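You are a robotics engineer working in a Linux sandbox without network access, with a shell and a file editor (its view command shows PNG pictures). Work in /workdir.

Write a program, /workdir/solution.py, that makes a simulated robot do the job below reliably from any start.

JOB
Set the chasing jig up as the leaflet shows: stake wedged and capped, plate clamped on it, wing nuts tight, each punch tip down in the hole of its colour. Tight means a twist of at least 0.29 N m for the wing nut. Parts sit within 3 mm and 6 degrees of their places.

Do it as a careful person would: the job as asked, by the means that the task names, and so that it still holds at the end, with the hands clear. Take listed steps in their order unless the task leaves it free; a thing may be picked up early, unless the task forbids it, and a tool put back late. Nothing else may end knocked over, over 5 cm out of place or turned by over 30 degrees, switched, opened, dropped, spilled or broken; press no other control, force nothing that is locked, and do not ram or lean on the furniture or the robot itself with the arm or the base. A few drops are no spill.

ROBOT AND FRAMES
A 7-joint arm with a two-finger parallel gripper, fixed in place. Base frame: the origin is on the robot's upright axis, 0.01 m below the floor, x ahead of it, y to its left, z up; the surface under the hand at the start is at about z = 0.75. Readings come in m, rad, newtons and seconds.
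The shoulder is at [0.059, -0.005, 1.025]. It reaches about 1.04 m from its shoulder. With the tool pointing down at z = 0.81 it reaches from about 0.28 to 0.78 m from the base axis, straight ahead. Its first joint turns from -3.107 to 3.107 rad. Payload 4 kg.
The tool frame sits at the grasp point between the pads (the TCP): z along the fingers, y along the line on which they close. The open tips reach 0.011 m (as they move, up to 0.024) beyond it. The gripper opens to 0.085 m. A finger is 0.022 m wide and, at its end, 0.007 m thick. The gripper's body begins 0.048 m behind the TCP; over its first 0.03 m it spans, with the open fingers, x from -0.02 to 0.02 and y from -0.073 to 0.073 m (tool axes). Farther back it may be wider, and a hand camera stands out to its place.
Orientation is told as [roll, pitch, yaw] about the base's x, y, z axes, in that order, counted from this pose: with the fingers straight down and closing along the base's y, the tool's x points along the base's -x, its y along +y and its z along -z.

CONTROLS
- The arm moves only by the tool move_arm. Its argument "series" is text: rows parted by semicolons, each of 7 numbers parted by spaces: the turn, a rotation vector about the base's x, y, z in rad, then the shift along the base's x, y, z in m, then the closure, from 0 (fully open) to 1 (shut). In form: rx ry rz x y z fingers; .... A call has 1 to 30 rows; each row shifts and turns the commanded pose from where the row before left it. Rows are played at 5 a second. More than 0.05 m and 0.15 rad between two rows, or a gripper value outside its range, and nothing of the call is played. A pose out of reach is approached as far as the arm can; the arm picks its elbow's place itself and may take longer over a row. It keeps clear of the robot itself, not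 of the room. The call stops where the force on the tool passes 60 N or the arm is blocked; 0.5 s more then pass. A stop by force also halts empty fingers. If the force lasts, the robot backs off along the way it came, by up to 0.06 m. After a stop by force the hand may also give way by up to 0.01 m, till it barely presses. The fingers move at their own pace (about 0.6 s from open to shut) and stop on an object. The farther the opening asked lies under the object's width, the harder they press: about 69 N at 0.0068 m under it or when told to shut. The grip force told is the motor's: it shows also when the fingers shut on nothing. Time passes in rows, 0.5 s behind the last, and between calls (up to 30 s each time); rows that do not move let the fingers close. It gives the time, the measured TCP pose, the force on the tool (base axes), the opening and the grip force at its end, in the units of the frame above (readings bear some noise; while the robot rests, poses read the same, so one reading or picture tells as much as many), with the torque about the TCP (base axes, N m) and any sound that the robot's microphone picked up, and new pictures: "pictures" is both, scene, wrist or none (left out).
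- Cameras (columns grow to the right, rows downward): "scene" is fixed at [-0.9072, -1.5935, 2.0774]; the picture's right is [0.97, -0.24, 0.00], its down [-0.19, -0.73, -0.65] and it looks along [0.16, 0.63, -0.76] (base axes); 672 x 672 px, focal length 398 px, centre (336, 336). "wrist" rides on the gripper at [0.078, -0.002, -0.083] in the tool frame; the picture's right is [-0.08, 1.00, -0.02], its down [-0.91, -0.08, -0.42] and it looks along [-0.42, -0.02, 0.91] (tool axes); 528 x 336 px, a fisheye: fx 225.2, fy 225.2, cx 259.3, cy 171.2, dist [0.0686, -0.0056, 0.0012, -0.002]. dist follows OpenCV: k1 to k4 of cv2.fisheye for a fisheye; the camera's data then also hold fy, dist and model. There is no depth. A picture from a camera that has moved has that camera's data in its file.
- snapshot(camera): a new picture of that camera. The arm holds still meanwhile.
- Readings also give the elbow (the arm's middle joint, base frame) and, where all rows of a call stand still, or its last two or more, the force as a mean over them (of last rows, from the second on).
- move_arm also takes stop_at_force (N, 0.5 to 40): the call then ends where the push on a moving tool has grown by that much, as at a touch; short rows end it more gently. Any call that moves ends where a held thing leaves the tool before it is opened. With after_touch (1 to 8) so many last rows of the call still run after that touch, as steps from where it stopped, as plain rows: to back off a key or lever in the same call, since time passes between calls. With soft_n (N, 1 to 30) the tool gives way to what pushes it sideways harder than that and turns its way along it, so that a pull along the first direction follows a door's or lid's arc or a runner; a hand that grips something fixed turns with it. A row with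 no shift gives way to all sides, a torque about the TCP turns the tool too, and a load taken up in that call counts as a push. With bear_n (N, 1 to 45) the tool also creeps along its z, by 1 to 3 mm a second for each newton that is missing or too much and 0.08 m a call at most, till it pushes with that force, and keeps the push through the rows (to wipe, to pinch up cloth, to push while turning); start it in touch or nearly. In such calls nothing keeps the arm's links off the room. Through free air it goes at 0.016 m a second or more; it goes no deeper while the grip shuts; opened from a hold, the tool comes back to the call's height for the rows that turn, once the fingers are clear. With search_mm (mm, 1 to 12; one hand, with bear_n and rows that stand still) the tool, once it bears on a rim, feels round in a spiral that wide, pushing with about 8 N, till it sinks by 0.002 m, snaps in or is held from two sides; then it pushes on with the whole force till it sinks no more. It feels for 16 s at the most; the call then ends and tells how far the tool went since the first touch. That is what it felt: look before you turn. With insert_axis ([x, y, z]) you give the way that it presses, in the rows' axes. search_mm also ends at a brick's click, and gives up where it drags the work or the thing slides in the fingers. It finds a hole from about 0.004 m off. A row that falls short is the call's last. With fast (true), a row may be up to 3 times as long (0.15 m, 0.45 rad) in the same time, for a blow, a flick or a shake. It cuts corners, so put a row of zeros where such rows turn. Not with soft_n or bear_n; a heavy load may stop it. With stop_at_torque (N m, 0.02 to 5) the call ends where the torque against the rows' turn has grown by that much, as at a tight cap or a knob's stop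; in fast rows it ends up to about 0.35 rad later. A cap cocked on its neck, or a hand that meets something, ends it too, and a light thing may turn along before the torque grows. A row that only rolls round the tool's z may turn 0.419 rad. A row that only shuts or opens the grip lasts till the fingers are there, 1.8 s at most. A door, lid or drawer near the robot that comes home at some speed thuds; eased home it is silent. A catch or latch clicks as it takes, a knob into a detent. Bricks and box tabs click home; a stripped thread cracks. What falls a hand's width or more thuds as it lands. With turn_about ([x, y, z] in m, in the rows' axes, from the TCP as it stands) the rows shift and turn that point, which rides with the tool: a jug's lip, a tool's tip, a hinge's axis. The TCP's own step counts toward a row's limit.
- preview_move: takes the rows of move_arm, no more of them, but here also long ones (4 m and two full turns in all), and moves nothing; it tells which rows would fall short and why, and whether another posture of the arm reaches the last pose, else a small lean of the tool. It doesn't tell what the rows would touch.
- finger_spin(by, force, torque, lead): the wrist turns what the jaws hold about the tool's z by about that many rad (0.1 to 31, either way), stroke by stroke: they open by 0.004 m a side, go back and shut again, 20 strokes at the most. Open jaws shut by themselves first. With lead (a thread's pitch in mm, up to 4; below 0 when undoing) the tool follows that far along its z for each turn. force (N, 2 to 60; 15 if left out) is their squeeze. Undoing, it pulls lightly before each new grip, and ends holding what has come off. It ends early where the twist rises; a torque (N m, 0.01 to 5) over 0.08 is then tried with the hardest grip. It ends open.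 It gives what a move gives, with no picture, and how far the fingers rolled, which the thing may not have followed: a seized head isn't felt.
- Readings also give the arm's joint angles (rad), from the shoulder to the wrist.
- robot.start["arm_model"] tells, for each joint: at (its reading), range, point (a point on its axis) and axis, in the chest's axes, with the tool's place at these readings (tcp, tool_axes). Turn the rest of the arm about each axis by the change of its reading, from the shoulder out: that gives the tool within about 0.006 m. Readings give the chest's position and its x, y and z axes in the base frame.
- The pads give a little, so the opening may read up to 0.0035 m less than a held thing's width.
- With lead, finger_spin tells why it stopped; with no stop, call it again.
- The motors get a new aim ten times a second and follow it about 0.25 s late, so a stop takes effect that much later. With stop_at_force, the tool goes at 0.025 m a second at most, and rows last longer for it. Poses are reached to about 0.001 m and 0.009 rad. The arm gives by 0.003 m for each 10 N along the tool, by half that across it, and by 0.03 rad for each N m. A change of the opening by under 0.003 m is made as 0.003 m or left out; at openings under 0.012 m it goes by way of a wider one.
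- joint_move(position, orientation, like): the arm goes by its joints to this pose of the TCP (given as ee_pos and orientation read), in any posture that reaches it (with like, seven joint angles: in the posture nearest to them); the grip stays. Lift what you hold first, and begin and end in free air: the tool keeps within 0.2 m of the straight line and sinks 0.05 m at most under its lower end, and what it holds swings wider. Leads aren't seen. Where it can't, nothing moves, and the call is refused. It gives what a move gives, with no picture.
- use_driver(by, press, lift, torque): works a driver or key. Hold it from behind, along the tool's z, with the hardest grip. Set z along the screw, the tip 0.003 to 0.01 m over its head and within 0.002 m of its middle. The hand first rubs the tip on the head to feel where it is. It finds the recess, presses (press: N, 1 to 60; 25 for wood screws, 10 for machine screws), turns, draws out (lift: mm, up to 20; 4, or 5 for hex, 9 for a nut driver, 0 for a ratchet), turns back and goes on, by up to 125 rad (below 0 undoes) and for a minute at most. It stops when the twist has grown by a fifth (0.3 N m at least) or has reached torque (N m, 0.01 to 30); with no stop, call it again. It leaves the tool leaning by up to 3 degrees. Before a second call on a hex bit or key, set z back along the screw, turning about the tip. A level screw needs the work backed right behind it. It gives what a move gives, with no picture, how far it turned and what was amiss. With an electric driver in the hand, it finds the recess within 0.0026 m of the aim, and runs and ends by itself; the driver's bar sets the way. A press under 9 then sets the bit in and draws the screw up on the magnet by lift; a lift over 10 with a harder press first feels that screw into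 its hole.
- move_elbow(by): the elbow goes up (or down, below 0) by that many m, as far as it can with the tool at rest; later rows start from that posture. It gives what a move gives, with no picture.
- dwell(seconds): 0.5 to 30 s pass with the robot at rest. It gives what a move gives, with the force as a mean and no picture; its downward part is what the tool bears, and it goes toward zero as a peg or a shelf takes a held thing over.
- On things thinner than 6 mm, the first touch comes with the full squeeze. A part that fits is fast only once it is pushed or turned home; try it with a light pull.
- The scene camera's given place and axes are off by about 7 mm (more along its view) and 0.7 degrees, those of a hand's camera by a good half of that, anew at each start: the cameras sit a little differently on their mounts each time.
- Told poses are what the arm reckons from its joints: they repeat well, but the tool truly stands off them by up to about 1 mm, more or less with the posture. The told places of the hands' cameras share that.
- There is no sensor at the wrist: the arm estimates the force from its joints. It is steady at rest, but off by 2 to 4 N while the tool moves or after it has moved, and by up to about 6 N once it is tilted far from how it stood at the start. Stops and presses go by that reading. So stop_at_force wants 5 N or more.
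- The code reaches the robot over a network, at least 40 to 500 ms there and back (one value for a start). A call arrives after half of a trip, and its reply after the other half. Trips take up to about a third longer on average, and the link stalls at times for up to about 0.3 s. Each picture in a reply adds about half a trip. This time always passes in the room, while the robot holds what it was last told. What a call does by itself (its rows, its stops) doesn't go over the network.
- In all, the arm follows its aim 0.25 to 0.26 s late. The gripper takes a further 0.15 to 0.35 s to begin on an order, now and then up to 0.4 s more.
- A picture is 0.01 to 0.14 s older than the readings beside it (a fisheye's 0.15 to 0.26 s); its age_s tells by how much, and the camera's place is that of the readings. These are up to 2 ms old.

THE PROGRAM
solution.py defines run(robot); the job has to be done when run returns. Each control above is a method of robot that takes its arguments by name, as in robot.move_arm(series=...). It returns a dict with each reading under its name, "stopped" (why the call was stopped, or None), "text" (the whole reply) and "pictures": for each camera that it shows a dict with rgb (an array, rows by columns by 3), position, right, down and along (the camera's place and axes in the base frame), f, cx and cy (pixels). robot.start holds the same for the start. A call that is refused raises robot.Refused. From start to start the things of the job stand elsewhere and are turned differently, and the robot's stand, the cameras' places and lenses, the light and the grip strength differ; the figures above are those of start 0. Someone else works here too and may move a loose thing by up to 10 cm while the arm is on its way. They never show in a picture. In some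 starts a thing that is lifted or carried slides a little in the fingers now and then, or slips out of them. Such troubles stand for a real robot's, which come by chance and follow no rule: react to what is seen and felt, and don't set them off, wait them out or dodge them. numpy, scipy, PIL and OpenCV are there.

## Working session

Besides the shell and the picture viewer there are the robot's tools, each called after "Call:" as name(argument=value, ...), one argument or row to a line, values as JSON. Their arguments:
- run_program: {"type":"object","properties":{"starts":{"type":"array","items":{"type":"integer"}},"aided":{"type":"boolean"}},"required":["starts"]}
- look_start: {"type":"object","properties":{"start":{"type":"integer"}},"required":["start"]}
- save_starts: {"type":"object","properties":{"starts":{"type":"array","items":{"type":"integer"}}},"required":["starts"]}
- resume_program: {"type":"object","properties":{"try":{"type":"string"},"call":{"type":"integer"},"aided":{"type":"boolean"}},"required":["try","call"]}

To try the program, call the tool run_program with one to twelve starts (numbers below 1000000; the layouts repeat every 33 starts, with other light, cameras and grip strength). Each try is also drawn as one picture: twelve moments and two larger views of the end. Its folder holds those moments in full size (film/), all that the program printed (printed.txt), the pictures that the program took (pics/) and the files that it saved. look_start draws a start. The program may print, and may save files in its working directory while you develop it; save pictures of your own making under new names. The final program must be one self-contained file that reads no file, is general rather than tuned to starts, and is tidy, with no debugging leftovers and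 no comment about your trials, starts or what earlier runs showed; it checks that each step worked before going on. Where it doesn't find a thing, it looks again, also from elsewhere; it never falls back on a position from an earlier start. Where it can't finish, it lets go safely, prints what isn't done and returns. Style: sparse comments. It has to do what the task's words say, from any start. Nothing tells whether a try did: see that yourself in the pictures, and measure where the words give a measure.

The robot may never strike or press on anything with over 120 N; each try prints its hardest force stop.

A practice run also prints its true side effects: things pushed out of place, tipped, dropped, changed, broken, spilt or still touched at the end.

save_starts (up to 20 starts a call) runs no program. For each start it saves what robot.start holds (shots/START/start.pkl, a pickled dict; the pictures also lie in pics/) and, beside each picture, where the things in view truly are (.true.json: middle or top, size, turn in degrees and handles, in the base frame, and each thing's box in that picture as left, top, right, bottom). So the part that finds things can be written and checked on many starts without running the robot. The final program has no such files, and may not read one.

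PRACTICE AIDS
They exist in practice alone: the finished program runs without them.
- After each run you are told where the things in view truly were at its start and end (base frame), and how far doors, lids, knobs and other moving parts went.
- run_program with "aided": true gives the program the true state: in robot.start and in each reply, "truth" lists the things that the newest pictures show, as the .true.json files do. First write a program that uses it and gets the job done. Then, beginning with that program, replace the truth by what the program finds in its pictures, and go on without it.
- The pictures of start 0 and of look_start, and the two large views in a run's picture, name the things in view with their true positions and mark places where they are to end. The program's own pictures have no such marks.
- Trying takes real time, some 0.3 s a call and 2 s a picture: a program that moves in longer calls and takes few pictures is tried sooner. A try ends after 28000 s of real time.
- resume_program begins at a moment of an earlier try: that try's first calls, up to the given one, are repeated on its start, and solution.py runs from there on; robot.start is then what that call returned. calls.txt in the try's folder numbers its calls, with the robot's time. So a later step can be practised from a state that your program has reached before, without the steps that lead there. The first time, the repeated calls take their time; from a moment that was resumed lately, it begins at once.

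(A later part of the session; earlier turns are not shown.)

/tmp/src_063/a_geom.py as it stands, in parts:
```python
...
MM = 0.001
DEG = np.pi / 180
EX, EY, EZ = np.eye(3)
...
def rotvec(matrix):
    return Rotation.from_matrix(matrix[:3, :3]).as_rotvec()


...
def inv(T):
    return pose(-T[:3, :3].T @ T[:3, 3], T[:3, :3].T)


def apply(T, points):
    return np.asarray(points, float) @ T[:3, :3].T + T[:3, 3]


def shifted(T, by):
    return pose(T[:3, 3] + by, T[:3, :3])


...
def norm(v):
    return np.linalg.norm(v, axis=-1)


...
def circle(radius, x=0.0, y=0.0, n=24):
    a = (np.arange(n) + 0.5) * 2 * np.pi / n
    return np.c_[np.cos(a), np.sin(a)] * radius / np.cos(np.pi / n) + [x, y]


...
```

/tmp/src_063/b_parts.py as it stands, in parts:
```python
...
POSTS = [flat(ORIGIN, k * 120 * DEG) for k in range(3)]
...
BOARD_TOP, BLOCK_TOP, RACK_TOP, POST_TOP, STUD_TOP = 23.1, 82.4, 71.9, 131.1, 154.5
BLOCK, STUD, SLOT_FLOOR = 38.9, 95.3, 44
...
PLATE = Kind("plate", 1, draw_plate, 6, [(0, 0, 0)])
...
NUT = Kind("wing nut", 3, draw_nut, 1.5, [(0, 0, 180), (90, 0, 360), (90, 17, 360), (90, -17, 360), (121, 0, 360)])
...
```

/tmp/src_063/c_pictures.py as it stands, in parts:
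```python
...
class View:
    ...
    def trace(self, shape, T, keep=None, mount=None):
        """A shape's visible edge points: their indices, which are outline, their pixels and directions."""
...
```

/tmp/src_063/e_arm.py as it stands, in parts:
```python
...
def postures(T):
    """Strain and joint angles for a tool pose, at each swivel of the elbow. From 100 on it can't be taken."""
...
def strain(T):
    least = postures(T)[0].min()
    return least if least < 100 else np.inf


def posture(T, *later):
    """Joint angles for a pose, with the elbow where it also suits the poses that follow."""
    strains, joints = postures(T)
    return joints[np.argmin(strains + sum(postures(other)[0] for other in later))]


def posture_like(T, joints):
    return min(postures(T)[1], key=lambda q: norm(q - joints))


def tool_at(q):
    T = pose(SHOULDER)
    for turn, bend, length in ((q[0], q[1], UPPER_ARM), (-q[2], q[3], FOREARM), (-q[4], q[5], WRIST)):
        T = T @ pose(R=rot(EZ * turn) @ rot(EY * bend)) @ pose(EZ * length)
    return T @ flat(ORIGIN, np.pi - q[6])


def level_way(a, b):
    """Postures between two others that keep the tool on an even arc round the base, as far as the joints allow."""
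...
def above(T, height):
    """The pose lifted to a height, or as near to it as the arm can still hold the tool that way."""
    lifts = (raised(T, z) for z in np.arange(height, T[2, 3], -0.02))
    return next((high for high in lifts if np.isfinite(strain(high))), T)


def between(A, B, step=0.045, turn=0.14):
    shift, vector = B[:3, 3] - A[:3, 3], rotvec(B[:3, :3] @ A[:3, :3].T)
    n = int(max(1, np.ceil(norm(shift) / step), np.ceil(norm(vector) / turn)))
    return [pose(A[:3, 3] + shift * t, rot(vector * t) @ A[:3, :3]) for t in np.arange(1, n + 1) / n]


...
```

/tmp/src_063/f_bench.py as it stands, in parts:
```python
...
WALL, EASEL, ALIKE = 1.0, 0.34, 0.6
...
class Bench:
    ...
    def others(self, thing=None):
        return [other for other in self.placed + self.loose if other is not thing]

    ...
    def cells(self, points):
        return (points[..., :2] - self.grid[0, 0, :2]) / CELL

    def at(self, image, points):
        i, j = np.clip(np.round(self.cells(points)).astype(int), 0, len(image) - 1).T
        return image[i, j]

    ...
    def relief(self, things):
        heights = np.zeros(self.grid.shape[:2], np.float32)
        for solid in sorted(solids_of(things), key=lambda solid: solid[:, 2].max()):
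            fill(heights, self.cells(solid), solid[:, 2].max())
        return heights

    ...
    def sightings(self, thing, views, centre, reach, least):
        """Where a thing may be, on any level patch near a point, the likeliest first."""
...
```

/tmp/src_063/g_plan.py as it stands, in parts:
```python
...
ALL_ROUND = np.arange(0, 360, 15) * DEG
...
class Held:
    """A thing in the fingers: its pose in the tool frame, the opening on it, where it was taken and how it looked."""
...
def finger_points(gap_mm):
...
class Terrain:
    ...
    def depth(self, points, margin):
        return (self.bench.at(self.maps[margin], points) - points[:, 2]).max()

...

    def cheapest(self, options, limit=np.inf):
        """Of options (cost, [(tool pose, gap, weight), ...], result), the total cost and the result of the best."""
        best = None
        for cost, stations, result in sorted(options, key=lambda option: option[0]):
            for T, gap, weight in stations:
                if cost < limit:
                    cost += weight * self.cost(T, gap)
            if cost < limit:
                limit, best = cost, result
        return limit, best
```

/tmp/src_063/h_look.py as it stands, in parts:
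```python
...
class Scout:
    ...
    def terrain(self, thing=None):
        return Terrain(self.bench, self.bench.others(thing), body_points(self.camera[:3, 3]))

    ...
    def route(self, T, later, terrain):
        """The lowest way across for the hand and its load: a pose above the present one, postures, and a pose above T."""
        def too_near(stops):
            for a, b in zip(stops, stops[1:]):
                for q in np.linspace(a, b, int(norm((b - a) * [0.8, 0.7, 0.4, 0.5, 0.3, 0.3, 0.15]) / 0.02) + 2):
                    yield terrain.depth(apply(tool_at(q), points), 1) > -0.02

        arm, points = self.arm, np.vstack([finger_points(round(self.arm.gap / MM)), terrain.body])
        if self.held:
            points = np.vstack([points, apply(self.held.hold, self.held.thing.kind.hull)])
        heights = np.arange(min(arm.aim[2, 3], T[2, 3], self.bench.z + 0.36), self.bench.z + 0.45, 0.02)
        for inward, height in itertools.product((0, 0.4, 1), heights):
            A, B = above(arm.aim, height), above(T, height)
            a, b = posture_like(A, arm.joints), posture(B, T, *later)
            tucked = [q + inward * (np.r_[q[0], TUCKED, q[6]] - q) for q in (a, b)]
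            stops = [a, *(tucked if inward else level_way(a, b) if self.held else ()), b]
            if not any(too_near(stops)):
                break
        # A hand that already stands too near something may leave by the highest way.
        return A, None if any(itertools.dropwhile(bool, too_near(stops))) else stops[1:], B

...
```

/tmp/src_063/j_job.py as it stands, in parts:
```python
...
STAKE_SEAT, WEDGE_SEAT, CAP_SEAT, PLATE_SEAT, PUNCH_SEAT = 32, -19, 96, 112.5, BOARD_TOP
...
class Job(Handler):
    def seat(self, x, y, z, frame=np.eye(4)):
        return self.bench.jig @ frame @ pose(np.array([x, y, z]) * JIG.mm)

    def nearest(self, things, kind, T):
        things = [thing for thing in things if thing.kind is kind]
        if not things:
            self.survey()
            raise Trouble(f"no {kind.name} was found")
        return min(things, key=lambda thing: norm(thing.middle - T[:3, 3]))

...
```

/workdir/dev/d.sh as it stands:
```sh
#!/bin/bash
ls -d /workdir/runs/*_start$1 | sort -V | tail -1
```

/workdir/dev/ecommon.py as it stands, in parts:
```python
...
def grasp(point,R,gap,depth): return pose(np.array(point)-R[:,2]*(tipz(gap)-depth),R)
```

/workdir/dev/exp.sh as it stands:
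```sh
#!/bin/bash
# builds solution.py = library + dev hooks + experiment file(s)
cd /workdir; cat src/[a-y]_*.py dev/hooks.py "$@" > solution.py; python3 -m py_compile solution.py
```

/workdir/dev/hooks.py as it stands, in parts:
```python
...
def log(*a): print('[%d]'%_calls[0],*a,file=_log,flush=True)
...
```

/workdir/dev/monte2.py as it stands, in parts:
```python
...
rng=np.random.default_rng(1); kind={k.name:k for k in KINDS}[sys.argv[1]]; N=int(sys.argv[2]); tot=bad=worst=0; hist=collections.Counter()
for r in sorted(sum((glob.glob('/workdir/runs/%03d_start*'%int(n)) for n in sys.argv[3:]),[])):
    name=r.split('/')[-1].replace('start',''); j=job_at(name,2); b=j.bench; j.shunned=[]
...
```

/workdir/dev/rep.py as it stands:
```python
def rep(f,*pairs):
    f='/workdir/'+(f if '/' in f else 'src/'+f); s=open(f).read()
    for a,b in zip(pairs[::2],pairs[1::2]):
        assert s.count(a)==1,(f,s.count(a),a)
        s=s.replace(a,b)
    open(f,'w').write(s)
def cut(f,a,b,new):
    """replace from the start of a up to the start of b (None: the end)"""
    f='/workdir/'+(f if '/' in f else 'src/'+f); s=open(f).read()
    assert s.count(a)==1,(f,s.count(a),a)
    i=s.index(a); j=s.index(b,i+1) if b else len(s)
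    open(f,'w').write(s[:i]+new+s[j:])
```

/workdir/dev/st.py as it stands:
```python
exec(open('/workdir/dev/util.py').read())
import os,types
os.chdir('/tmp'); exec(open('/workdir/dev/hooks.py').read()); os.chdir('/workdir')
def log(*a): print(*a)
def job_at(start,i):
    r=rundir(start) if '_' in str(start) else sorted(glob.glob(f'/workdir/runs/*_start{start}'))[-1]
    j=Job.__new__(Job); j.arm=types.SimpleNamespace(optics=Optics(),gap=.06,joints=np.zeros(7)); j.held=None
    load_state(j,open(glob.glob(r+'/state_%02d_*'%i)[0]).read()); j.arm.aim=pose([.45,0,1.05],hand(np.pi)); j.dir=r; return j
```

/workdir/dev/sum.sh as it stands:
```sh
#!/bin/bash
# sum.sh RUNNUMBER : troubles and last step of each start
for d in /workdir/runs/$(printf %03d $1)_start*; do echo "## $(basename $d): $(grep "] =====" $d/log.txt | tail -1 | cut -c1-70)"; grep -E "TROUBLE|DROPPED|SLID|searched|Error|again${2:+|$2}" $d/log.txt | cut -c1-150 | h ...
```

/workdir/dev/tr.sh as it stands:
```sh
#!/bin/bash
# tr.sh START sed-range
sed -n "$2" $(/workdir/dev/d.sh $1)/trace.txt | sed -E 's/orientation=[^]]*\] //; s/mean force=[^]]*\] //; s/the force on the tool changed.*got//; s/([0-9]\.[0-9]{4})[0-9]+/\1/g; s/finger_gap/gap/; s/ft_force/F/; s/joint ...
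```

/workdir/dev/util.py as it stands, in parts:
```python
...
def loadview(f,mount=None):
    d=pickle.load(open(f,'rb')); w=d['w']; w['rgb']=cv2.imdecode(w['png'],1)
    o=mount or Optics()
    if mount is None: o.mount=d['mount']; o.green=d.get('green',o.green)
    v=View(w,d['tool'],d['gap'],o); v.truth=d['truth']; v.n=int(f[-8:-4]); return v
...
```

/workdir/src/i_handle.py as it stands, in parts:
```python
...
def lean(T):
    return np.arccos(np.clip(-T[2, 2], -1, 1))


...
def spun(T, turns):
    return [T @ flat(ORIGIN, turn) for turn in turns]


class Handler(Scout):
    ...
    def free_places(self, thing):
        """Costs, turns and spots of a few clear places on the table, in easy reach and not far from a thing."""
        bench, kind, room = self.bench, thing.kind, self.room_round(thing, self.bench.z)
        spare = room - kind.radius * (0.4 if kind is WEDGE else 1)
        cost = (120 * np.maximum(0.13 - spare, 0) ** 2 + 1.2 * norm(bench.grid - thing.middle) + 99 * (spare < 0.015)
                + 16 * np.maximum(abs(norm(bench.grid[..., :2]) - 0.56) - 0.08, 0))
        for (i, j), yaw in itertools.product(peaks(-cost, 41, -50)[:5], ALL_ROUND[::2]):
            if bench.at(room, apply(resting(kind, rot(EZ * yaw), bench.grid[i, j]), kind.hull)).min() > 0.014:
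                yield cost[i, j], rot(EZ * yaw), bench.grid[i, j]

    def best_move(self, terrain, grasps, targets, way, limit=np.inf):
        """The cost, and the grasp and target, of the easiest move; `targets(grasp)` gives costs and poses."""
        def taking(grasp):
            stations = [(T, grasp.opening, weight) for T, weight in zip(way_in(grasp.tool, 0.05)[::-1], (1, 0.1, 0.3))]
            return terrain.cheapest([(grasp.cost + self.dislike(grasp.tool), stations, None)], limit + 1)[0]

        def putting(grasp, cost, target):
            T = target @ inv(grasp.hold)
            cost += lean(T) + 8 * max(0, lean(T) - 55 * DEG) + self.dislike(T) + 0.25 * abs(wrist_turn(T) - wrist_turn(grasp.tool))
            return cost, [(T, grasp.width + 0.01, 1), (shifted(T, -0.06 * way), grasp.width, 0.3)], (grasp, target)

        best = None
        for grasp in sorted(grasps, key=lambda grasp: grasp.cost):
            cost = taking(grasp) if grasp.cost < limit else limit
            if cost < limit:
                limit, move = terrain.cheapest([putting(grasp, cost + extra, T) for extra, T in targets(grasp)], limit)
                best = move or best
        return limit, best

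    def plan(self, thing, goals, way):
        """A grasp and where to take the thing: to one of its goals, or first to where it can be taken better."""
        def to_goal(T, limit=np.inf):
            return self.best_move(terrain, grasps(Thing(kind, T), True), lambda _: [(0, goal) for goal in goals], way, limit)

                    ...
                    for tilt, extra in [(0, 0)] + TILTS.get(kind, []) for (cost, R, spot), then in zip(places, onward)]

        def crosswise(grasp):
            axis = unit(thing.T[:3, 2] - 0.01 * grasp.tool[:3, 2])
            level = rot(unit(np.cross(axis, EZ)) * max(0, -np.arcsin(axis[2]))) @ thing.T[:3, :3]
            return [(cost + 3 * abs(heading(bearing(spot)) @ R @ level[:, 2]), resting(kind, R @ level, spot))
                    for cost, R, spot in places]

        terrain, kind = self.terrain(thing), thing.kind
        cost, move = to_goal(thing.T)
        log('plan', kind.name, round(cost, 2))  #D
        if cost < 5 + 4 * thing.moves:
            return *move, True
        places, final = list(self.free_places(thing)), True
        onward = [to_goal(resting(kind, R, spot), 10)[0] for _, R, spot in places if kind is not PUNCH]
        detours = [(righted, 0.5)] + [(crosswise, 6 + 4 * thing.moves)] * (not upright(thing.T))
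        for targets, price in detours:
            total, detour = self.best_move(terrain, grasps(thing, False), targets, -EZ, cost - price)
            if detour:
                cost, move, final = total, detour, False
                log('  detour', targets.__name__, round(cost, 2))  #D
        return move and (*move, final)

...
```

```bash
cd /workdir && dev/sum.sh 64 "band look|dragged" 12 | grep -v "searched\|SLID\|way was not free" | cut -c1-110; n=$(grep -m1 -n "DROPPED" runs/064_start3040/log.txt | cut -d: -f1); grep -B12 -A3 "DROPPED" runs/064_start3040/log.txt | grep -v "stroke\|ref " | tail -18 | cut -c1-150
```

```text
## 064_start3033: [707] ===== end t 1386.6
[34] band look 1
[214] TROUBLE the dog was not gripped
[216] TROUBLE the dog is not where it was
## 064_start3034: [754] ===== end t 1650.0
[114] TROUBLE the cap is not where it was
## 064_start3035: [786] ===== end t 1796.4
[224] TROUBLE the dog was not gripped
[226] TROUBLE the dog is not where it was
## 064_start3036: [749] ===== end t 1535.2
## 064_start3037: [785] ===== end t 1700.4
[284] DROPPED wing nut at [0.2111 0.5304 0.1817] from [0.7102 0.2659]
[284] TROUBLE the wing nut is not where it was
## 064_start3038: [671] ===== end t 1421.2
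## 064_start3039: [763] ===== end t 1393.6
[220] TROUBLE the dog is not where it was
## 064_start3040: [859] ===== end t 1872.6
[55] DROPPED stake at [0.6216 0.1414 0.2144] from [0.642  0.1428]
[55] TROUBLE the stake is not where it was
[244] TROUBLE the dog slipped
[245] DROPPED dog at [ 0.4279 -0.3241  0.0193] from [ 0.4269 -0.3245]
[245] TROUBLE the dog is not where it was
[465] TROUBLE the wing nut is not where it was
[651] DROPPED wing nut at [ 0.4869 -0.3183  0.3601] from [ 0.579  -0.2827]
[651] TROUBLE the wing nut is not where it was
## 064_start3041: [792] ===== end t 1500.5
[35] TROUBLE the stake is not where it was
## 064_start3042: [726] ===== end t 1397.6
## 064_start3043: [747] ===== end t 1410.8
## 064_start3057: [819] ===== end t 1824.0
[248] sighted dog 0.16 1.14 rest 0/0 0 
[250] sighted dog 0.04 1.18 rest 0/0 0 
--
[625] borne 0.73
[627] on stud 0.69 [ 0.1 -0.4  0.8] 
[627] ===== 15 start wing nut 3 t 1207.0 cpu 119
[632] sighted wing nut 0.04 1.0 rest 90/0 0 
[636]   slant rest 90/0 
[636] plan wing nut inf
[636]   detour righted 4.84
[642] hover wing nut 0.95 [-0.3 -1.5 -0. ] 
[645] gripped wing nut -0.1 52.4 lean 20
[650] no way True the held thing left the tool; the commanded pose is now the measured one
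[650] TROUBLE the way was not free
[651] DROPPED wing nut at [ 0.4869 -0.3183  0.3601] from [ 0.579  -0.2827]
[651] TROUBLE the wing nut is not where it was
[655] sighted wing nut 0.16 0.6 rest 0/0 51 
[680] stock [('keeper', np.float64(1.07)), ('punch stand', np.float64(1.01)), ('punch', np.int64(0)), ('punch', np.int64(1)), ('punch', np.int64(3)), 
```

```bash
cd /workdir && dev/tr.sh 3040 '645,651p' 330; cat dev/drops.py; python3 dev/drops.py 59 | tail -50 | cut -c1-150
```

```text
645 move_arm {'n': 1, 'd': [0.0, 0.0, 0.0], 'g': 26.8} -> ee_pos=[0.5787, -0.2635, 0.7673] F=[1.0, 0.6, 0.7] torque=[-0.04, 0.22, 0.1] gap=0.0387 g=52.4 q=[-0.274, 0.888, 0.044, 1.51, 0.48, 0.688, 1.531] joints allow=[5.76, -1.92]
646 move_arm {'pictures': 'wrist', 'n': 1, 'd': [0.0, 0.0, 0.0], 'g': 26.8} -> ee_pos=[0.5787, -0.2636, 0.7673] F=[0.9, 0.5, 0.9] torque=[-0.03, 0.2, 0.1] gap=0.0387 g=52.8 q=[-0.274, 0.888, 0.044, 1.51, 0.48, 0.688, 1.531] joints allow=[5.76, -1.92]
647 move_arm {'n': 2, 'd': [0.0, 0.0, 15.0], 'g': 26.8} -> ee_pos=[0.5787, -0.2634, 0.782] F=[0.1, 0.0, -2.5] torque=[-0.1, 0.05, -0.08] gap=0.0387 g=52.7 q=[-0.279, 0.864, 0.033, 1.506, 0.475, 0.716, 1.543] joints allow=[5.76, -1.92]
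648 move_arm {'n': 9, 'd': [0.0, 0.0, 400.0], 'g': 26.8} -> ee_pos=[0.5783, -0.264, 1.1822] F=[0.7, 0.5, -1.6] torque=[-0.15, 0.09, 0.1] gap=0.0387 g=53.5 q=[-0.318, 0.618, -0.056, 0.614, 0.375, 1.787, 1.976] joints allow=[5.236, -1.047]
649 joint_move {'position': [0.5246, -0.3009, 1.1361], 'orientation': [0.0270, -0.0301, -1.7632], 'like': [-0.5812, 0.5971, -0.0428, 0.7413, 0.0437, 1.7674, 1.9342]} -> ee_pos=[0.5252, -0.3013, 1.1358] F=[2.7, -0.4, -0.8] torque=[0.2, 0.33, 0.15] gap=0.0387 g=52.7 q=[-0.59, 0.606, -0.061, 0.73, 0.056, 1.775, 1.936]
650 joint_move {'position': [0.4775, -0.3237, 1.1215], 'orientation': [0.0479, 0.2975, -2.0058], 'like': [-0.8673, 0.5795, -0.0857, 0.8651, -0.2526, 1.7530, 1.8835]} -> stopped=the held thing left the tool; the commanded pose is now the measured one ee_pos=[0.4838, -0.3214, 1.1224] F=[0.4, -0.4, -0.5] torque=[0.14, 0.08, 0.14] g
651 move_arm {'n': 3, 'd': [0.0, 0.0, 0.0], 'g': 26.8} -> ee_pos=[0.4854, -0.3201, 1.1223] F=[0.2, 0.0, -0.6] torque=[0.0, -0.06, 0.07] gap=0.0265 g=0.1 q=[-0.82, 0.579, -0.096, 0.845, -0.178, 1.747, 1.892] joints allow=[5.236, -1.222] heard=thud, thud, thud, thud
import re,glob,sys,collections
C=collections.defaultdict(list)
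for d in sorted(glob.glob('/workdir/runs/*')):
    if int(d.split('/')[-1][:3])<int(sys.argv[1]): continue
    try: L=open(d+'/log.txt').read().splitlines()
    except: continue
    rest=None
    for i,l in enumerate(L):
        m=re.search(r'(slant|sighted).* rest (\S+)',l)
        if m: rest=m.group(2)
        m=re.search(r'gripped (.*?) (-?[\d.]+) ([\d.]+) lean (\d+)',l)
        if m and float(m.group(2))>-3.6:
            nxt=[]
            for x in L[i+1:i+9]:
                if 'gripped' in x or '=====' in x: break
                nxt.append(x)
            nxt=' '.join(nxt); touch='touch' in L[i-1]
            key=(m.group(1),'touch' if touch else ('lying' if m.group(1)=='wing nut' and rest and not rest.startswith('0') else ''))
            C[key].append('DROPPED' in nxt)
            if touch or 'DROPPED' in nxt: print(d[14:],key,rest,m.groups()[1:],L[i-1][6:30] if touch else '','DROP' if 'DROPPED' in nxt else '')
        if 'SLID' in l and 'punch' not in L[i-1]: print('    ',d[14:],L[i-1][:125],l[13:40])
for k,v in C.items(): print(k,sum(v),len(v))
063_start3023 ('wing nut', 'touch') 90/-16 ('0.9', '43.6', '60') touch -1.1 [-2.1  1.9  3 
     063_start3024 [584] reseat dog 0.94 1.43 [ 0.1  1.1 -2. ] [ 0.   4.1 -0.1]  gap 0.1  
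063_start3024 ('wing nut', 'touch') 90/-17 ('1.2', '38.8', '10') touch -1.7 [-1.6 -0.8  1 
063_start3024 ('wing nut', 'lying') 90/0 ('0.2', '38.6', '30')  DROP
063_start3024 ('wing nut', 'touch') 90/16 ('1.1', '39.0', '0') touch -1.9 [-2.5 -0.3  1 
     063_start3025 [57] reseat stake 0.99 1.79 [ 0.9  0.1 -5.1] [0.  0.4 0. ]  gap 0.0 
     063_start3025 [122] reseat wedge 1.49 1.82 [ 0.1 -0.1 -4. ] [-0.  -3.7  0.2]  gap 0.0  
     063_start3026 [80] reseat wedge 1.43 1.71 [ 0.1 -0.8 -3.8] [ 0.  -3.   0.4]  gap -0.2 
063_start3026 ('wing nut', 'touch') 90/17 ('1.2', '79.1', '0') touch -1.4 [-0.8 -1.7  1 
063_start3026 ('wing nut', 'touch') 90/-16 ('1.2', '74.1', '60') touch -1.4 [-0.4 -1.   1 
063_start3026 ('wing nut', 'touch') 90/-16 ('1.0', '78.6', '50') touch -1.5 [-0.7 -0.3  3 
063_start3026 ('wing nut', 'touch') 90/17 ('1.3', '78.6', '10') touch -1.8 [-0.7 -0.6  1 
063_start3026 ('punch', '') 0/0 ('0.2', '78.4', '0')  DROP
063_start3027 ('wing nut', 'touch') 90/17 ('1.4', '95.4', '60') touch -1.2 [-1.8  1.7  2 
063_start3029 ('wing nut', 'touch') 90/17 ('1.7', '56.0', '1') touch -1.9 [ 0.3  1.3 -0 
063_start3029 ('wing nut', 'touch') 90/17 ('1.2', '55.6', '50') touch -2.0 [-1.  -0.1  1 
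063_start3030 ('stake', '') 0/0 ('0.1', '47.1', '30')  DROP
063_start3030 ('wing nut', 'lying') 90/-1 ('0.0', '46.7', '60')  DROP
063_start3030 ('wing nut', 'touch') 90/-18 ('1.1', '47.4', '50') touch -1.2 [1.2 2.4 3.3] 
063_start3031 ('stake', '') 0/0 ('-0.0', '35.1', '10')  DROP
063_start3031 ('stake', '') 76/90 ('2.3', '35.6', '20')  DROP
063_start3031 ('wedge', '') 0/0 ('0.3', '35.9', '20')  DROP
     063_start3031 [336] reseat dog 0.56 1.45 [-0.1 -0.1 -5.3] [-0.  -2.8  0. ]  gap 0.1  
063_start3032 ('wing nut', 'touch') 90/17 ('1.3', '94.6', '10') touch -1.4 [0.4 1.1 1.4] 
064_start3034 ('wing nut', 'touch') 90/17 ('1.0', '79.0', '50') touch -2.0 [-1.9  0.4  0 
     064_start3035 [203] reseat dog 1.31 1.61 [-0.4 -0.  -2.9] [-0.   1.4 -0. ]  gap 0.0  
064_start3035 ('wing nut', 'touch') 90/-16 ('1.0', '78.8', '50') touch -0.7 [-0.7 -1.5 -0 
     064_start3037 [108] reseat wedge 1.39 1.73 [ 0.2 -0.4 -6.2] [ 0.  -0.9  0.2]  gap 0.1  
     064_start3037 [203] reseat dog 1.22 1.6 [ 0.2 -0.1 -2.2] [0.  2.3 0. ]  gap -0.3  
064_start3037 ('wing nut', 'lying') 90/-1 ('0.1', '91.4', '0')  DROP
064_start3039 ('wing nut', 'touch') 90/16 ('1.4', '51.6', '50') touch -1.8 [-0.4 -0.8  2 
064_start3040 ('stake', '') 0/0 ('-0.5', '52.5', '0')  DROP
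     064_start3040 [127] reseat wedge 1.4 1.61 [-0.2 -0.3 -3.5] [ 0.1 -3.4  0.1]  gap 0.0  
064_start3040 ('dog', '') 0/0 ('0.0', '52.9', '0')  DROP
064_start3040 ('wing nut', 'touch') 90/-17 ('0.8', '52.9', '50') touch -1.1 [0.8 1.  1.3] 
064_start3040 ('wing nut', 'touch') 90/17 ('1.3', '52.6', '0') touch -1.6 [ 0.7  0.  -0 
064_start3040 ('wing nut', 'touch') 90/16 ('0.7', '52.9', '10') touch -1.5 [ 1.  -0.5  1 
064_start3040 ('wing nut', 'lying') 90/0 ('-0.1', '52.4', '20')  DROP
064_start3041 ('wing nut', 'touch') 90/16 ('1.1', '38.1', '10') touch -1.4 [-1.5 -1.1  4 
064_start3043 ('wing nut', 'touch') 90/17 ('1.2', '43.7', '50') touch -1.4 [0.4 0.4 1.7] 
064_start3057 ('wing nut', 'touch') 90/-17 ('1.1', '66.8', '50') touch -2.8 [5.9 1.8 3. ] 
('stake', '') 5 59
('wedge', '') 1 67
('cap', '') 0 44
('plate', '') 1 48
('dog', '') 2 140
('wing nut', 'lying') 9 130
('wing nut', '') 0 130
('punch', '') 2 164
('wing nut', 'touch') 5 43
```

```bash
cd /workdir && cat > dev/hts.py <<'E'
import re,glob,sys,collections,numpy as np
C=collections.defaultdict(list)
for d in sorted(glob.glob('/workdir/runs/*')):
    if int(d.split('/')[-1][:3])<int(sys.argv[1]): continue
    try: L=open(d+'/log.txt').read(); T=open(d+'/trace.txt').read()
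    except: continue
    m=re.search(r'jig \[\s*\S+\s+\S+\s+([\d.]+)',L)
    if not m: continue
    z0=float(m.group(1)); P={int(n):np.array(eval(p)) for n,p in re.findall(r'^(\d+) .*ee_pos=(\[[^]]*\])',T,re.M)}
    ev=re.findall(r'\[(\d+)\] (gripped [a-z ]+|set down|pressed|plate down|TROUBLE)',L)
    for (a,e),(b,f) in zip(ev,ev[1:]):
        if e.startswith('gripped') and f!='TROUBLE':
            p=np.array([P[i] for i in range(int(a),int(b)) if i in P]); C[e[8:].strip(),f=='set down'].append((p[:,2].max()-z0,np.linalg.norm(np.diff(p[:,:2],axis=0),axis=1).sum(),d[14:],a))
for k,v in sorted(C.items()):
    print(k,len(v),'height',np.percentile([x[0] for x in v],[10,50,75,90,100]).round(2),'path',np.percentile([x[1] for x in v],[10,50,90]).round(2), [(x[2][:3]+x[2][-5:],x[3]) for x in v if x[0]>.33][:5])
E
python3 dev/hts.py 59; python3 dev/hts.py 64 | grep True
```

```text
('cap', False) 44 height [0.16 0.16 0.18 0.2  0.22] path [0.2  0.43 0.48] []
('dog', False) 132 height [0.2  0.22 0.22 0.22 0.22] path [0.23 0.35 0.5 ] []
('dog', True) 6 height [0.09 0.16 0.19 0.2  0.2 ] path [0.25 0.26 0.57] []
('plate', False) 45 height [0.22 0.23 0.25 0.35 0.41] path [0.22 0.28 0.54] [('059t3001', '138'), ('059t3002', '138'), ('059t3007', '146'), ('059t3008', '185'), ('059t3009', '136')]
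('punch', False) 160 height [0.2  0.2  0.22 0.24 0.25] path [0.13 0.18 0.27] []
('stake', False) 44 height [0.19 0.2  0.23 0.25 0.27] path [0.18 0.33 0.43] []
('stake', True) 6 height [0.1  0.14 0.15 0.15 0.15] path [0.04 0.27 0.6 ] []
('wedge', False) 45 height [0.2  0.22 0.22 0.22 0.24] path [0.42 0.48 0.54] []
('wedge', True) 20 height [0.06 0.06 0.09 0.19 0.41] path [0.   0.   1.01] [('063t3025', '78')]
('wing nut', False) 130 height [0.21 0.23 0.23 0.23 0.23] path [0.27 0.39 0.55] []
('wing nut', True) 158 height [0.06 0.08 0.16 0.22 0.32] path [0.03 0.13 0.5 ] []
('dog', True) 1 height [0.16 0.16 0.16 0.16 0.16] path [0.25 0.25 0.25] []
('stake', True) 1 height [0.15 0.15 0.15 0.15 0.15] path [0.49 0.49 0.49] []
('wedge', True) 2 height [0.08 0.14 0.18 0.21 0.22] path [0.41 0.72 1.02] []
('wing nut', True) 42 height [0.06 0.08 0.18 0.2  0.32] path [0.03 0.15 0.55] []
```

```bash
cd /workdir && cat > /tmp/a.py <<'E'
exec(open('/workdir/dev/st.py').read())
j=job_at('64_3040',15); w=[t for t in j.bench.loose if t.kind is NUT][0]; b=j.bench
v=loadview(j.dir+'/v0632.pkl'); w.T=b.sightings(w,[v],w.middle,.04,.7)[0].T
goals=spun(j.seat(STUD,0,STUD_TOP-4,POSTS[2]),ALL_ROUND)
print([(round(c,2),s.round(2)) for c,R,s in list(j.free_places(w))[::12]])
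g,T,f=j.plan(w,goals,-EZ); P=T@inv(g.hold)
print(w.middle,T[:3,3],lean(g.tool)/DEG,lean(P)/DEG,posture(g.tool),posture(P))
j.held=Held(w,g.hold,g.width,g.tool); j.arm.aim=shifted(g.tool,EZ*.015); j.arm.joints=posture(j.arm.aim); j.arm.gap=g.width
ter=j.terrain(w); A,st,B=j.route(shifted(P,EZ*.02),[P],ter); print(A[2,3]-b.z,B[2,3]-b.z)
pts=np.vstack([finger_points(39),ter.body])
for h in (0.08,0.16,0.24):
    a,c=posture_like(above(j.arm.aim,b.z+h),j.arm.joints),posture(above(P,b.z+h),P)
    for q in [a,*level_way(a,c),c]:
        X=apply(tool_at(q),pts); d=b.at(ter.maps[1],X)-X[:,2]; print(h,round(d.max(),3),pts[d.argmax()].round(2),X[d.argmax()].round(2),end=' | ')
    print()
h=np.maximum(b.clutter,b.relief(b.others()))-b.z
im=cv2.applyColorMap((np.clip(h/0.36,0,1)**.5*255).astype(np.uint8),cv2.COLORMAP_TURBO); im[b.table==0]//=2
cv2.circle(im,tuple(b.cells(T[:3,3])[::-1].astype(int)),4,(255,255,255),-1)
cv2.imwrite('/workdir/pics/m.png',im[::-1,::-1][100:600])
E
python3 /tmp/a.py | sed 's/np.float64//g;s/array//g'
```

```text
sighted wing nut 0.04 1.0 rest 90/0 0 
[((0.29), ([ 0.5 , -0.38,  0.74])), ((0.33), ([ 0.41, -0.38,  0.74])), ((0.43), ([ 0.61, -0.17,  0.74])), ((0.83), ([0.42, 0.4 , 0.74])), ((1.62), ([ 0.69, -0.03,  0.74]))]
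plan wing nut inf
  detour righted 4.67
[ 0.579  -0.272   0.7479] [ 0.407  -0.3811  0.7424] 29.99999999996999 44.99999999950705 [-0.1997  0.9083  0.      1.574   0.8355  0.7161  1.14  ] [-1.2843  0.991  -0.      1.5934 -0.9273  1.0332  2.5003]
0.0819365698967166 0.0819365698967166
0.08 -0.053 [ 0.02 -0.06 -0.04] [ 0.52 -0.22  0.84] | 0.08 -0.044 [ 0.02 -0.03 -0.02] [ 0.52 -0.27  0.84] | 0.08 -0.051 [-0.01  0.03  0.02] [ 0.51 -0.35  0.79] | 0.08 -0.051 [-0.01  0.03  0.02] [ 0.46 -0.38  0.79] | 0.08 -0.056 [-0.01  0.03  0.02] [ 0.42 -0.41  0.8 ] | 
0.16 -0.133 [ 0.02 -0.06 -0.04] [ 0.52 -0.22  0.92] | 0.16 -0.123 [ 0.02 -0.06 -0.06] [ 0.49 -0.25  0.96] | 0.16 -0.132 [-0.01  0.03  0.02] [ 0.51 -0.35  0.87] | 0.16 -0.132 [-0.01  0.03  0.02] [ 0.46 -0.38  0.87] | 0.16 -0.136 [-0.01  0.03  0.02] [ 0.42 -0.41  0.88] | 
0.24 -0.213 [ 0.02 -0.06 -0.04] [ 0.52 -0.22  1.  ] | 0.24 -0.202 [ 0.02 -0.06 -0.06] [ 0.49 -0.25  1.04] | 0.24 -0.213 [-0.01  0.03  0.02] [ 0.51 -0.35  0.95] | 0.24 -0.212 [-0.01  0.03  0.02] [ 0.46 -0.38  0.95] | 0.24 -0.216 [-0.01  0.03  0.02] [ 0.42 -0.41  0.96] | 
```

View /workdir/pics/m.png

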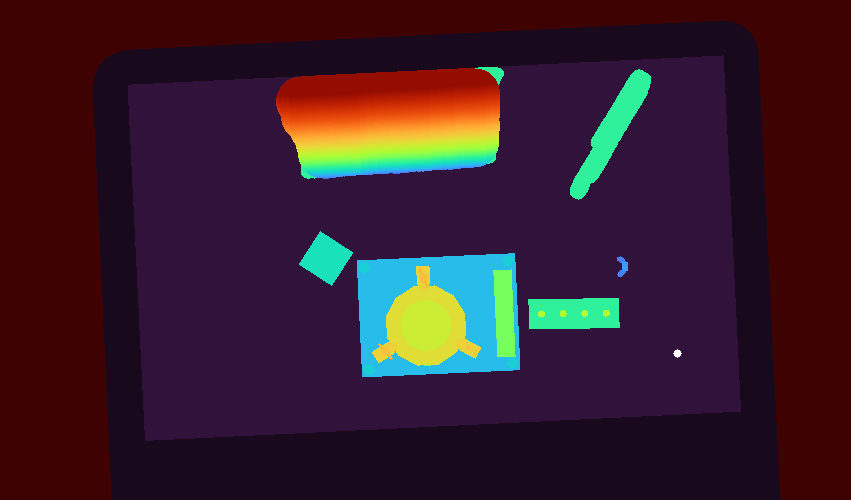

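```bash
cd /workdir && rm -rf /tmp/src_064 && cp -r src /tmp/src_064 && cat > dev/lowc.py <<'E'
exec(open('/workdir/dev/st.py').read())
out=[]
def log(*a): out.append(a)
R=[]
for r in sorted(sum((glob.glob('/workdir/runs/%03d_start*'%int(n)) for n in sys.argv[1:]),[])):
    name=r.split('/')[-1].replace('start','')
    for k in range(3):
        try: j=job_at(name,11+2*k)
        except IndexError: continue
        b=j.bench; j.shunned=[]; goals=spun(j.seat(STUD,0,STUD_TOP-4,POSTS[k]),ALL_ROUND)
        L=[t for t in b.loose if t.kind is NUT]
        if not L: continue
        w=j.nearest(L,NUT,goals[0]); t0=time.time(); m=j.plan(w,goals,-EZ); t0=time.time()-t0
        if not m or m[2]: continue
        g,T,_=m; P=T@inv(g.hold)
        j.held=Held(w,g.hold,g.width,g.tool); j.arm.aim=shifted(g.tool,EZ*.015); j.arm.joints=posture(j.arm.aim); j.arm.gap=g.width
        A,st,B=j.route(shifted(P,EZ*.02),[P],j.terrain(w))
        R.append((A[2,3]-b.z,norm(T[:3,3]-w.middle),lean(g.tool)/DEG,lean(P)/DEG,g.cost,np.arccos(min(1,T[2,2]))/DEG,t0))
print(len(R),'height path leanG leanP gcost tilt cpu'); print(np.percentile(R,[25,50,75,90,100],axis=0).round(2)); print(np.mean(R,axis=0).round(3))
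E
python3 dev/lowc.py 59 61 63; python3 - <<'E'
exec(open('/workdir/dev/rep.py').read())
cut('g_plan.py','    def cheapest(self',None,'''    def lift(self, A, B, gap):
        """How much higher than the straight way between two poses the hand has to pass."""
        points = np.vstack([finger_points(round(gap / MM)), self.body])
        return np.clip(max(self.depth(apply(T, points), 2) for T in between(A, B, 0.035, 0.25)), 0, EASEL)

    def cheapest(self, options, limit=np.inf, toll=None):
        """Of options (cost, [(tool pose, gap, weight), ...], result), the total cost and the result of the best."""
        best = None
        for cost, stations, result in sorted(options, key=lambda option: option[0]):
            for T, gap, weight in stations:
                if cost < limit:
                    cost += weight * self.cost(T, gap)
            if toll and cost < limit:
                cost += toll(*result)
            if cost < limit:
                limit, best = cost, result
        return limit, best
''')
rep('i_handle.py','way, limit=np.inf):\n        """The cost, and','way, limit, toll=None):\n        """The cost, and',
'in targets(grasp)], limit)','in targets(grasp)], limit, toll)',
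'targets, -EZ, cost - price)','targets, -EZ, cost - price, climb)',
'''        terrain, kind = self.terrain(thing), thing.kind
''','''        def climb(grasp, target):
            return 10 * terrain.lift(grasp.tool, target @ inv(grasp.hold), grasp.width)

        terrain, kind = self.terrain(thing), thing.kind
''')
E
python3 dev/lowc.py 59 61 63
```

```text
92 height path leanG leanP gcost tilt cpu
[[ 0.06  0.08  0.   20.    0.52 15.    0.54]
 [ 0.08  0.18 20.   50.    0.82 15.    0.86]
 [ 0.2   0.33 20.   55.    1.59 90.    1.05]
 [ 0.22  0.49 40.   56.    2.01 90.    1.2 ]
 [ 0.4   0.82 60.   66.    3.04 90.49  1.32]]
[ 0.126  0.228 17.391 38.25   1.006 36.989  0.818]
92 height path leanG leanP gcost tilt cpu
[[ 0.06  0.08  0.   10.    0.6  15.    0.58]
 [ 0.08  0.15 20.   48.    0.82 15.    0.89]
 [ 0.12  0.27 20.   55.    1.59 90.    1.09]
 [ 0.16  0.33 40.   56.    2.01 90.    1.21]
 [ 0.4   0.47 60.   66.    3.04 90.54  1.52]]
[ 0.099  0.174 17.5   37.043  1.026 37.87   0.853]
```

```bash
cd /workdir && python3 - <<'E'
exec(open('/workdir/dev/rep.py').read())
cut('g_plan.py','    def lift(self, A, B, gap):','    def cheapest(self','''    def sweep(self, stops, gap, *load):
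        """How deep the hand and its load reach into the heights, step by step along some postures."""
        points = np.vstack([finger_points(round(gap / MM)), self.body, *load])
        for a, b in zip(stops, stops[1:]):
            for q in np.linspace(a, b, int(norm((b - a) * [0.8, 0.7, 0.4, 0.5, 0.3, 0.3, 0.15]) / 0.02) + 2):
                yield self.depth(apply(tool_at(q), points), 1)

''')
rep('i_handle.py','''            return 10 * terrain.lift(grasp.tool, target @ inv(grasp.hold), grasp.width)
''','''            a, b = posture(grasp.tool), posture(target @ inv(grasp.hold))
            return 12 * np.clip(max(terrain.sweep([a, *level_way(a, b), b], grasp.width)), 0, EASEL)
''')
cut('h_look.py','        def too_near(stops):','        heights = np.arange(','''        def too_near(stops):
            return (depth > -0.02 for depth in terrain.sweep(stops, arm.gap, *load))

        arm, load = self.arm, [apply(self.held.hold, self.held.thing.kind.hull)] if self.held else []
''')
E
python3 dev/lowc.py 59 61 63 & sed 's/+ 1.2 \* norm(bench.grid/+ 2.5 * norm(bench.grid/' src/i_handle.py > /tmp/ih.py; sed "s#^out=\[\]#out=[]; exec(open('/tmp/ih.py').read()); exec(open('/workdir/src/j_job.py').read())#" dev/lowc.py > /tmp/b.py; python3 /tmp/b.py 59 61 63 > /tmp/b.txt; wait; cat /tmp/b.txt
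```

```text
92 height path leanG leanP gcost tilt cpu
[[ 0.06  0.07  0.   10.    0.52 15.    0.79]
 [ 0.06  0.14 20.   46.    0.82 24.    1.05]
 [ 0.08  0.26 20.   55.    1.49 90.    1.22]
 [ 0.14  0.31 39.   56.    2.01 90.    1.4 ]
 [ 0.2   0.45 60.   66.    3.04 90.54  2.32]]
[ 0.084  0.165 16.63  36.587  0.998 39.631  1.016]
92 height path leanG leanP gcost tilt cpu
[[ 0.06  0.06  0.   17.5   0.52 15.    0.75]
 [ 0.06  0.12 20.   46.    0.83 24.    0.99]
 [ 0.08  0.22 20.   55.    1.48 90.    1.17]
 [ 0.14  0.29 39.   56.    2.01 90.    1.28]
 [ 0.2   0.43 60.   66.    3.04 90.54  2.17]]
[ 0.083  0.147 16.957 36.978  1.006 38.913  0.962]
```

```bash
cd /workdir && sed -i 's/+ 1.2 \* norm(bench.grid/+ 2 * norm(bench.grid/' src/i_handle.py && cat > dev/lowp.py <<'E'
exec(open('/workdir/dev/st.py').read())
out=[]
def log(*a): out.append(a)
R=[]
for r in sorted(sum((glob.glob('/workdir/runs/%03d_start*'%int(n)) for n in sys.argv[1:]),[])):
        name=r.split('/')[-1].replace('start','')
        try: j=job_at(name,6)
        except IndexError: continue
        b=j.bench; j.shunned=[]; goals=spun(j.seat(0,0,PLATE_SEAT),ALL_ROUND)
        w=j.nearest(b.loose,PLATE,goals[0]); t0=time.time(); m=j.plan(w,goals,-EZ); t0=time.time()-t0
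        if not m or not m[2]: print(name,'detour'); continue
        g,T,_=m; P=T@inv(g.hold)
        j.held=Held(w,g.hold,g.width,g.tool); j.arm.aim=shifted(g.tool,EZ*.015); j.arm.joints=posture(j.arm.aim); j.arm.gap=g.width
        A,st,B=j.route(shifted(P,EZ*.05),[P],j.terrain(w))
        R.append((max(A[2,3],B[2,3])-b.z,lean(g.tool)/DEG,strain(g.tool),strain(P),norm(rotvec(P@inv(g.tool)))/DEG,t0))
print(len(R),'height leanG strainG strainP turn cpu'); print(np.percentile(R,[25,50,75,90,100],axis=0).round(2)); print(np.mean(R,axis=0).round(3))
E
python3 dev/lowp.py 59 61 63; sed 's/def to_goal(T, limit=np.inf):/def to_goal(T, limit, toll=None):/; s/for goal in goals\], way, limit)/for goal in goals], way, limit, toll)/; s/to_goal(thing.T)/to_goal(thing.T, np.inf, climb)/; s/if cost < 5 + 4/if cost < 15 + 4/' src/i_handle.py > /tmp/ih.py; sed "s#^out=\[\]#out=[]; exec(open('/tmp/ih.py').read()); exec(open('/workdir/src/j_job.py').read())#" dev/lowp.py > /tmp/b.py; python3 /tmp/b.py 59 61 63
```

```text
32 height leanG strainG strainP turn cpu
[[ 0.22 48.    0.    0.   31.44  0.17]
 [ 0.23 48.    0.02  0.   36.12  0.19]
 [ 0.25 48.    0.3   0.1  44.21  0.2 ]
 [ 0.25 48.    0.89  0.2  62.13  1.74]
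 [ 0.3  48.    1.33  0.39 90.94  1.89]]
[ 0.235 46.75   0.219  0.067 41.195  0.427]
32 height leanG strainG strainP turn cpu
[[ 0.22 48.    0.    0.   33.76  0.27]
 [ 0.23 48.    0.02  0.07 36.12  0.35]
 [ 0.25 48.    0.36  0.22 42.72  0.39]
 [ 0.25 48.    0.86  0.38 56.08  0.55]
 [ 0.25 48.    1.33  0.68 75.24  1.01]]
[ 0.232 47.     0.239  0.14  39.902  0.38 ]
```

```bash
cd /workdir && python3 dev/hts.py 63 | grep plate; dev/exp.sh
```

```text
('plate', False) 23 height [0.22 0.23 0.25 0.25 0.41] path [0.22 0.26 0.43] [('063t3031', '255')]
```

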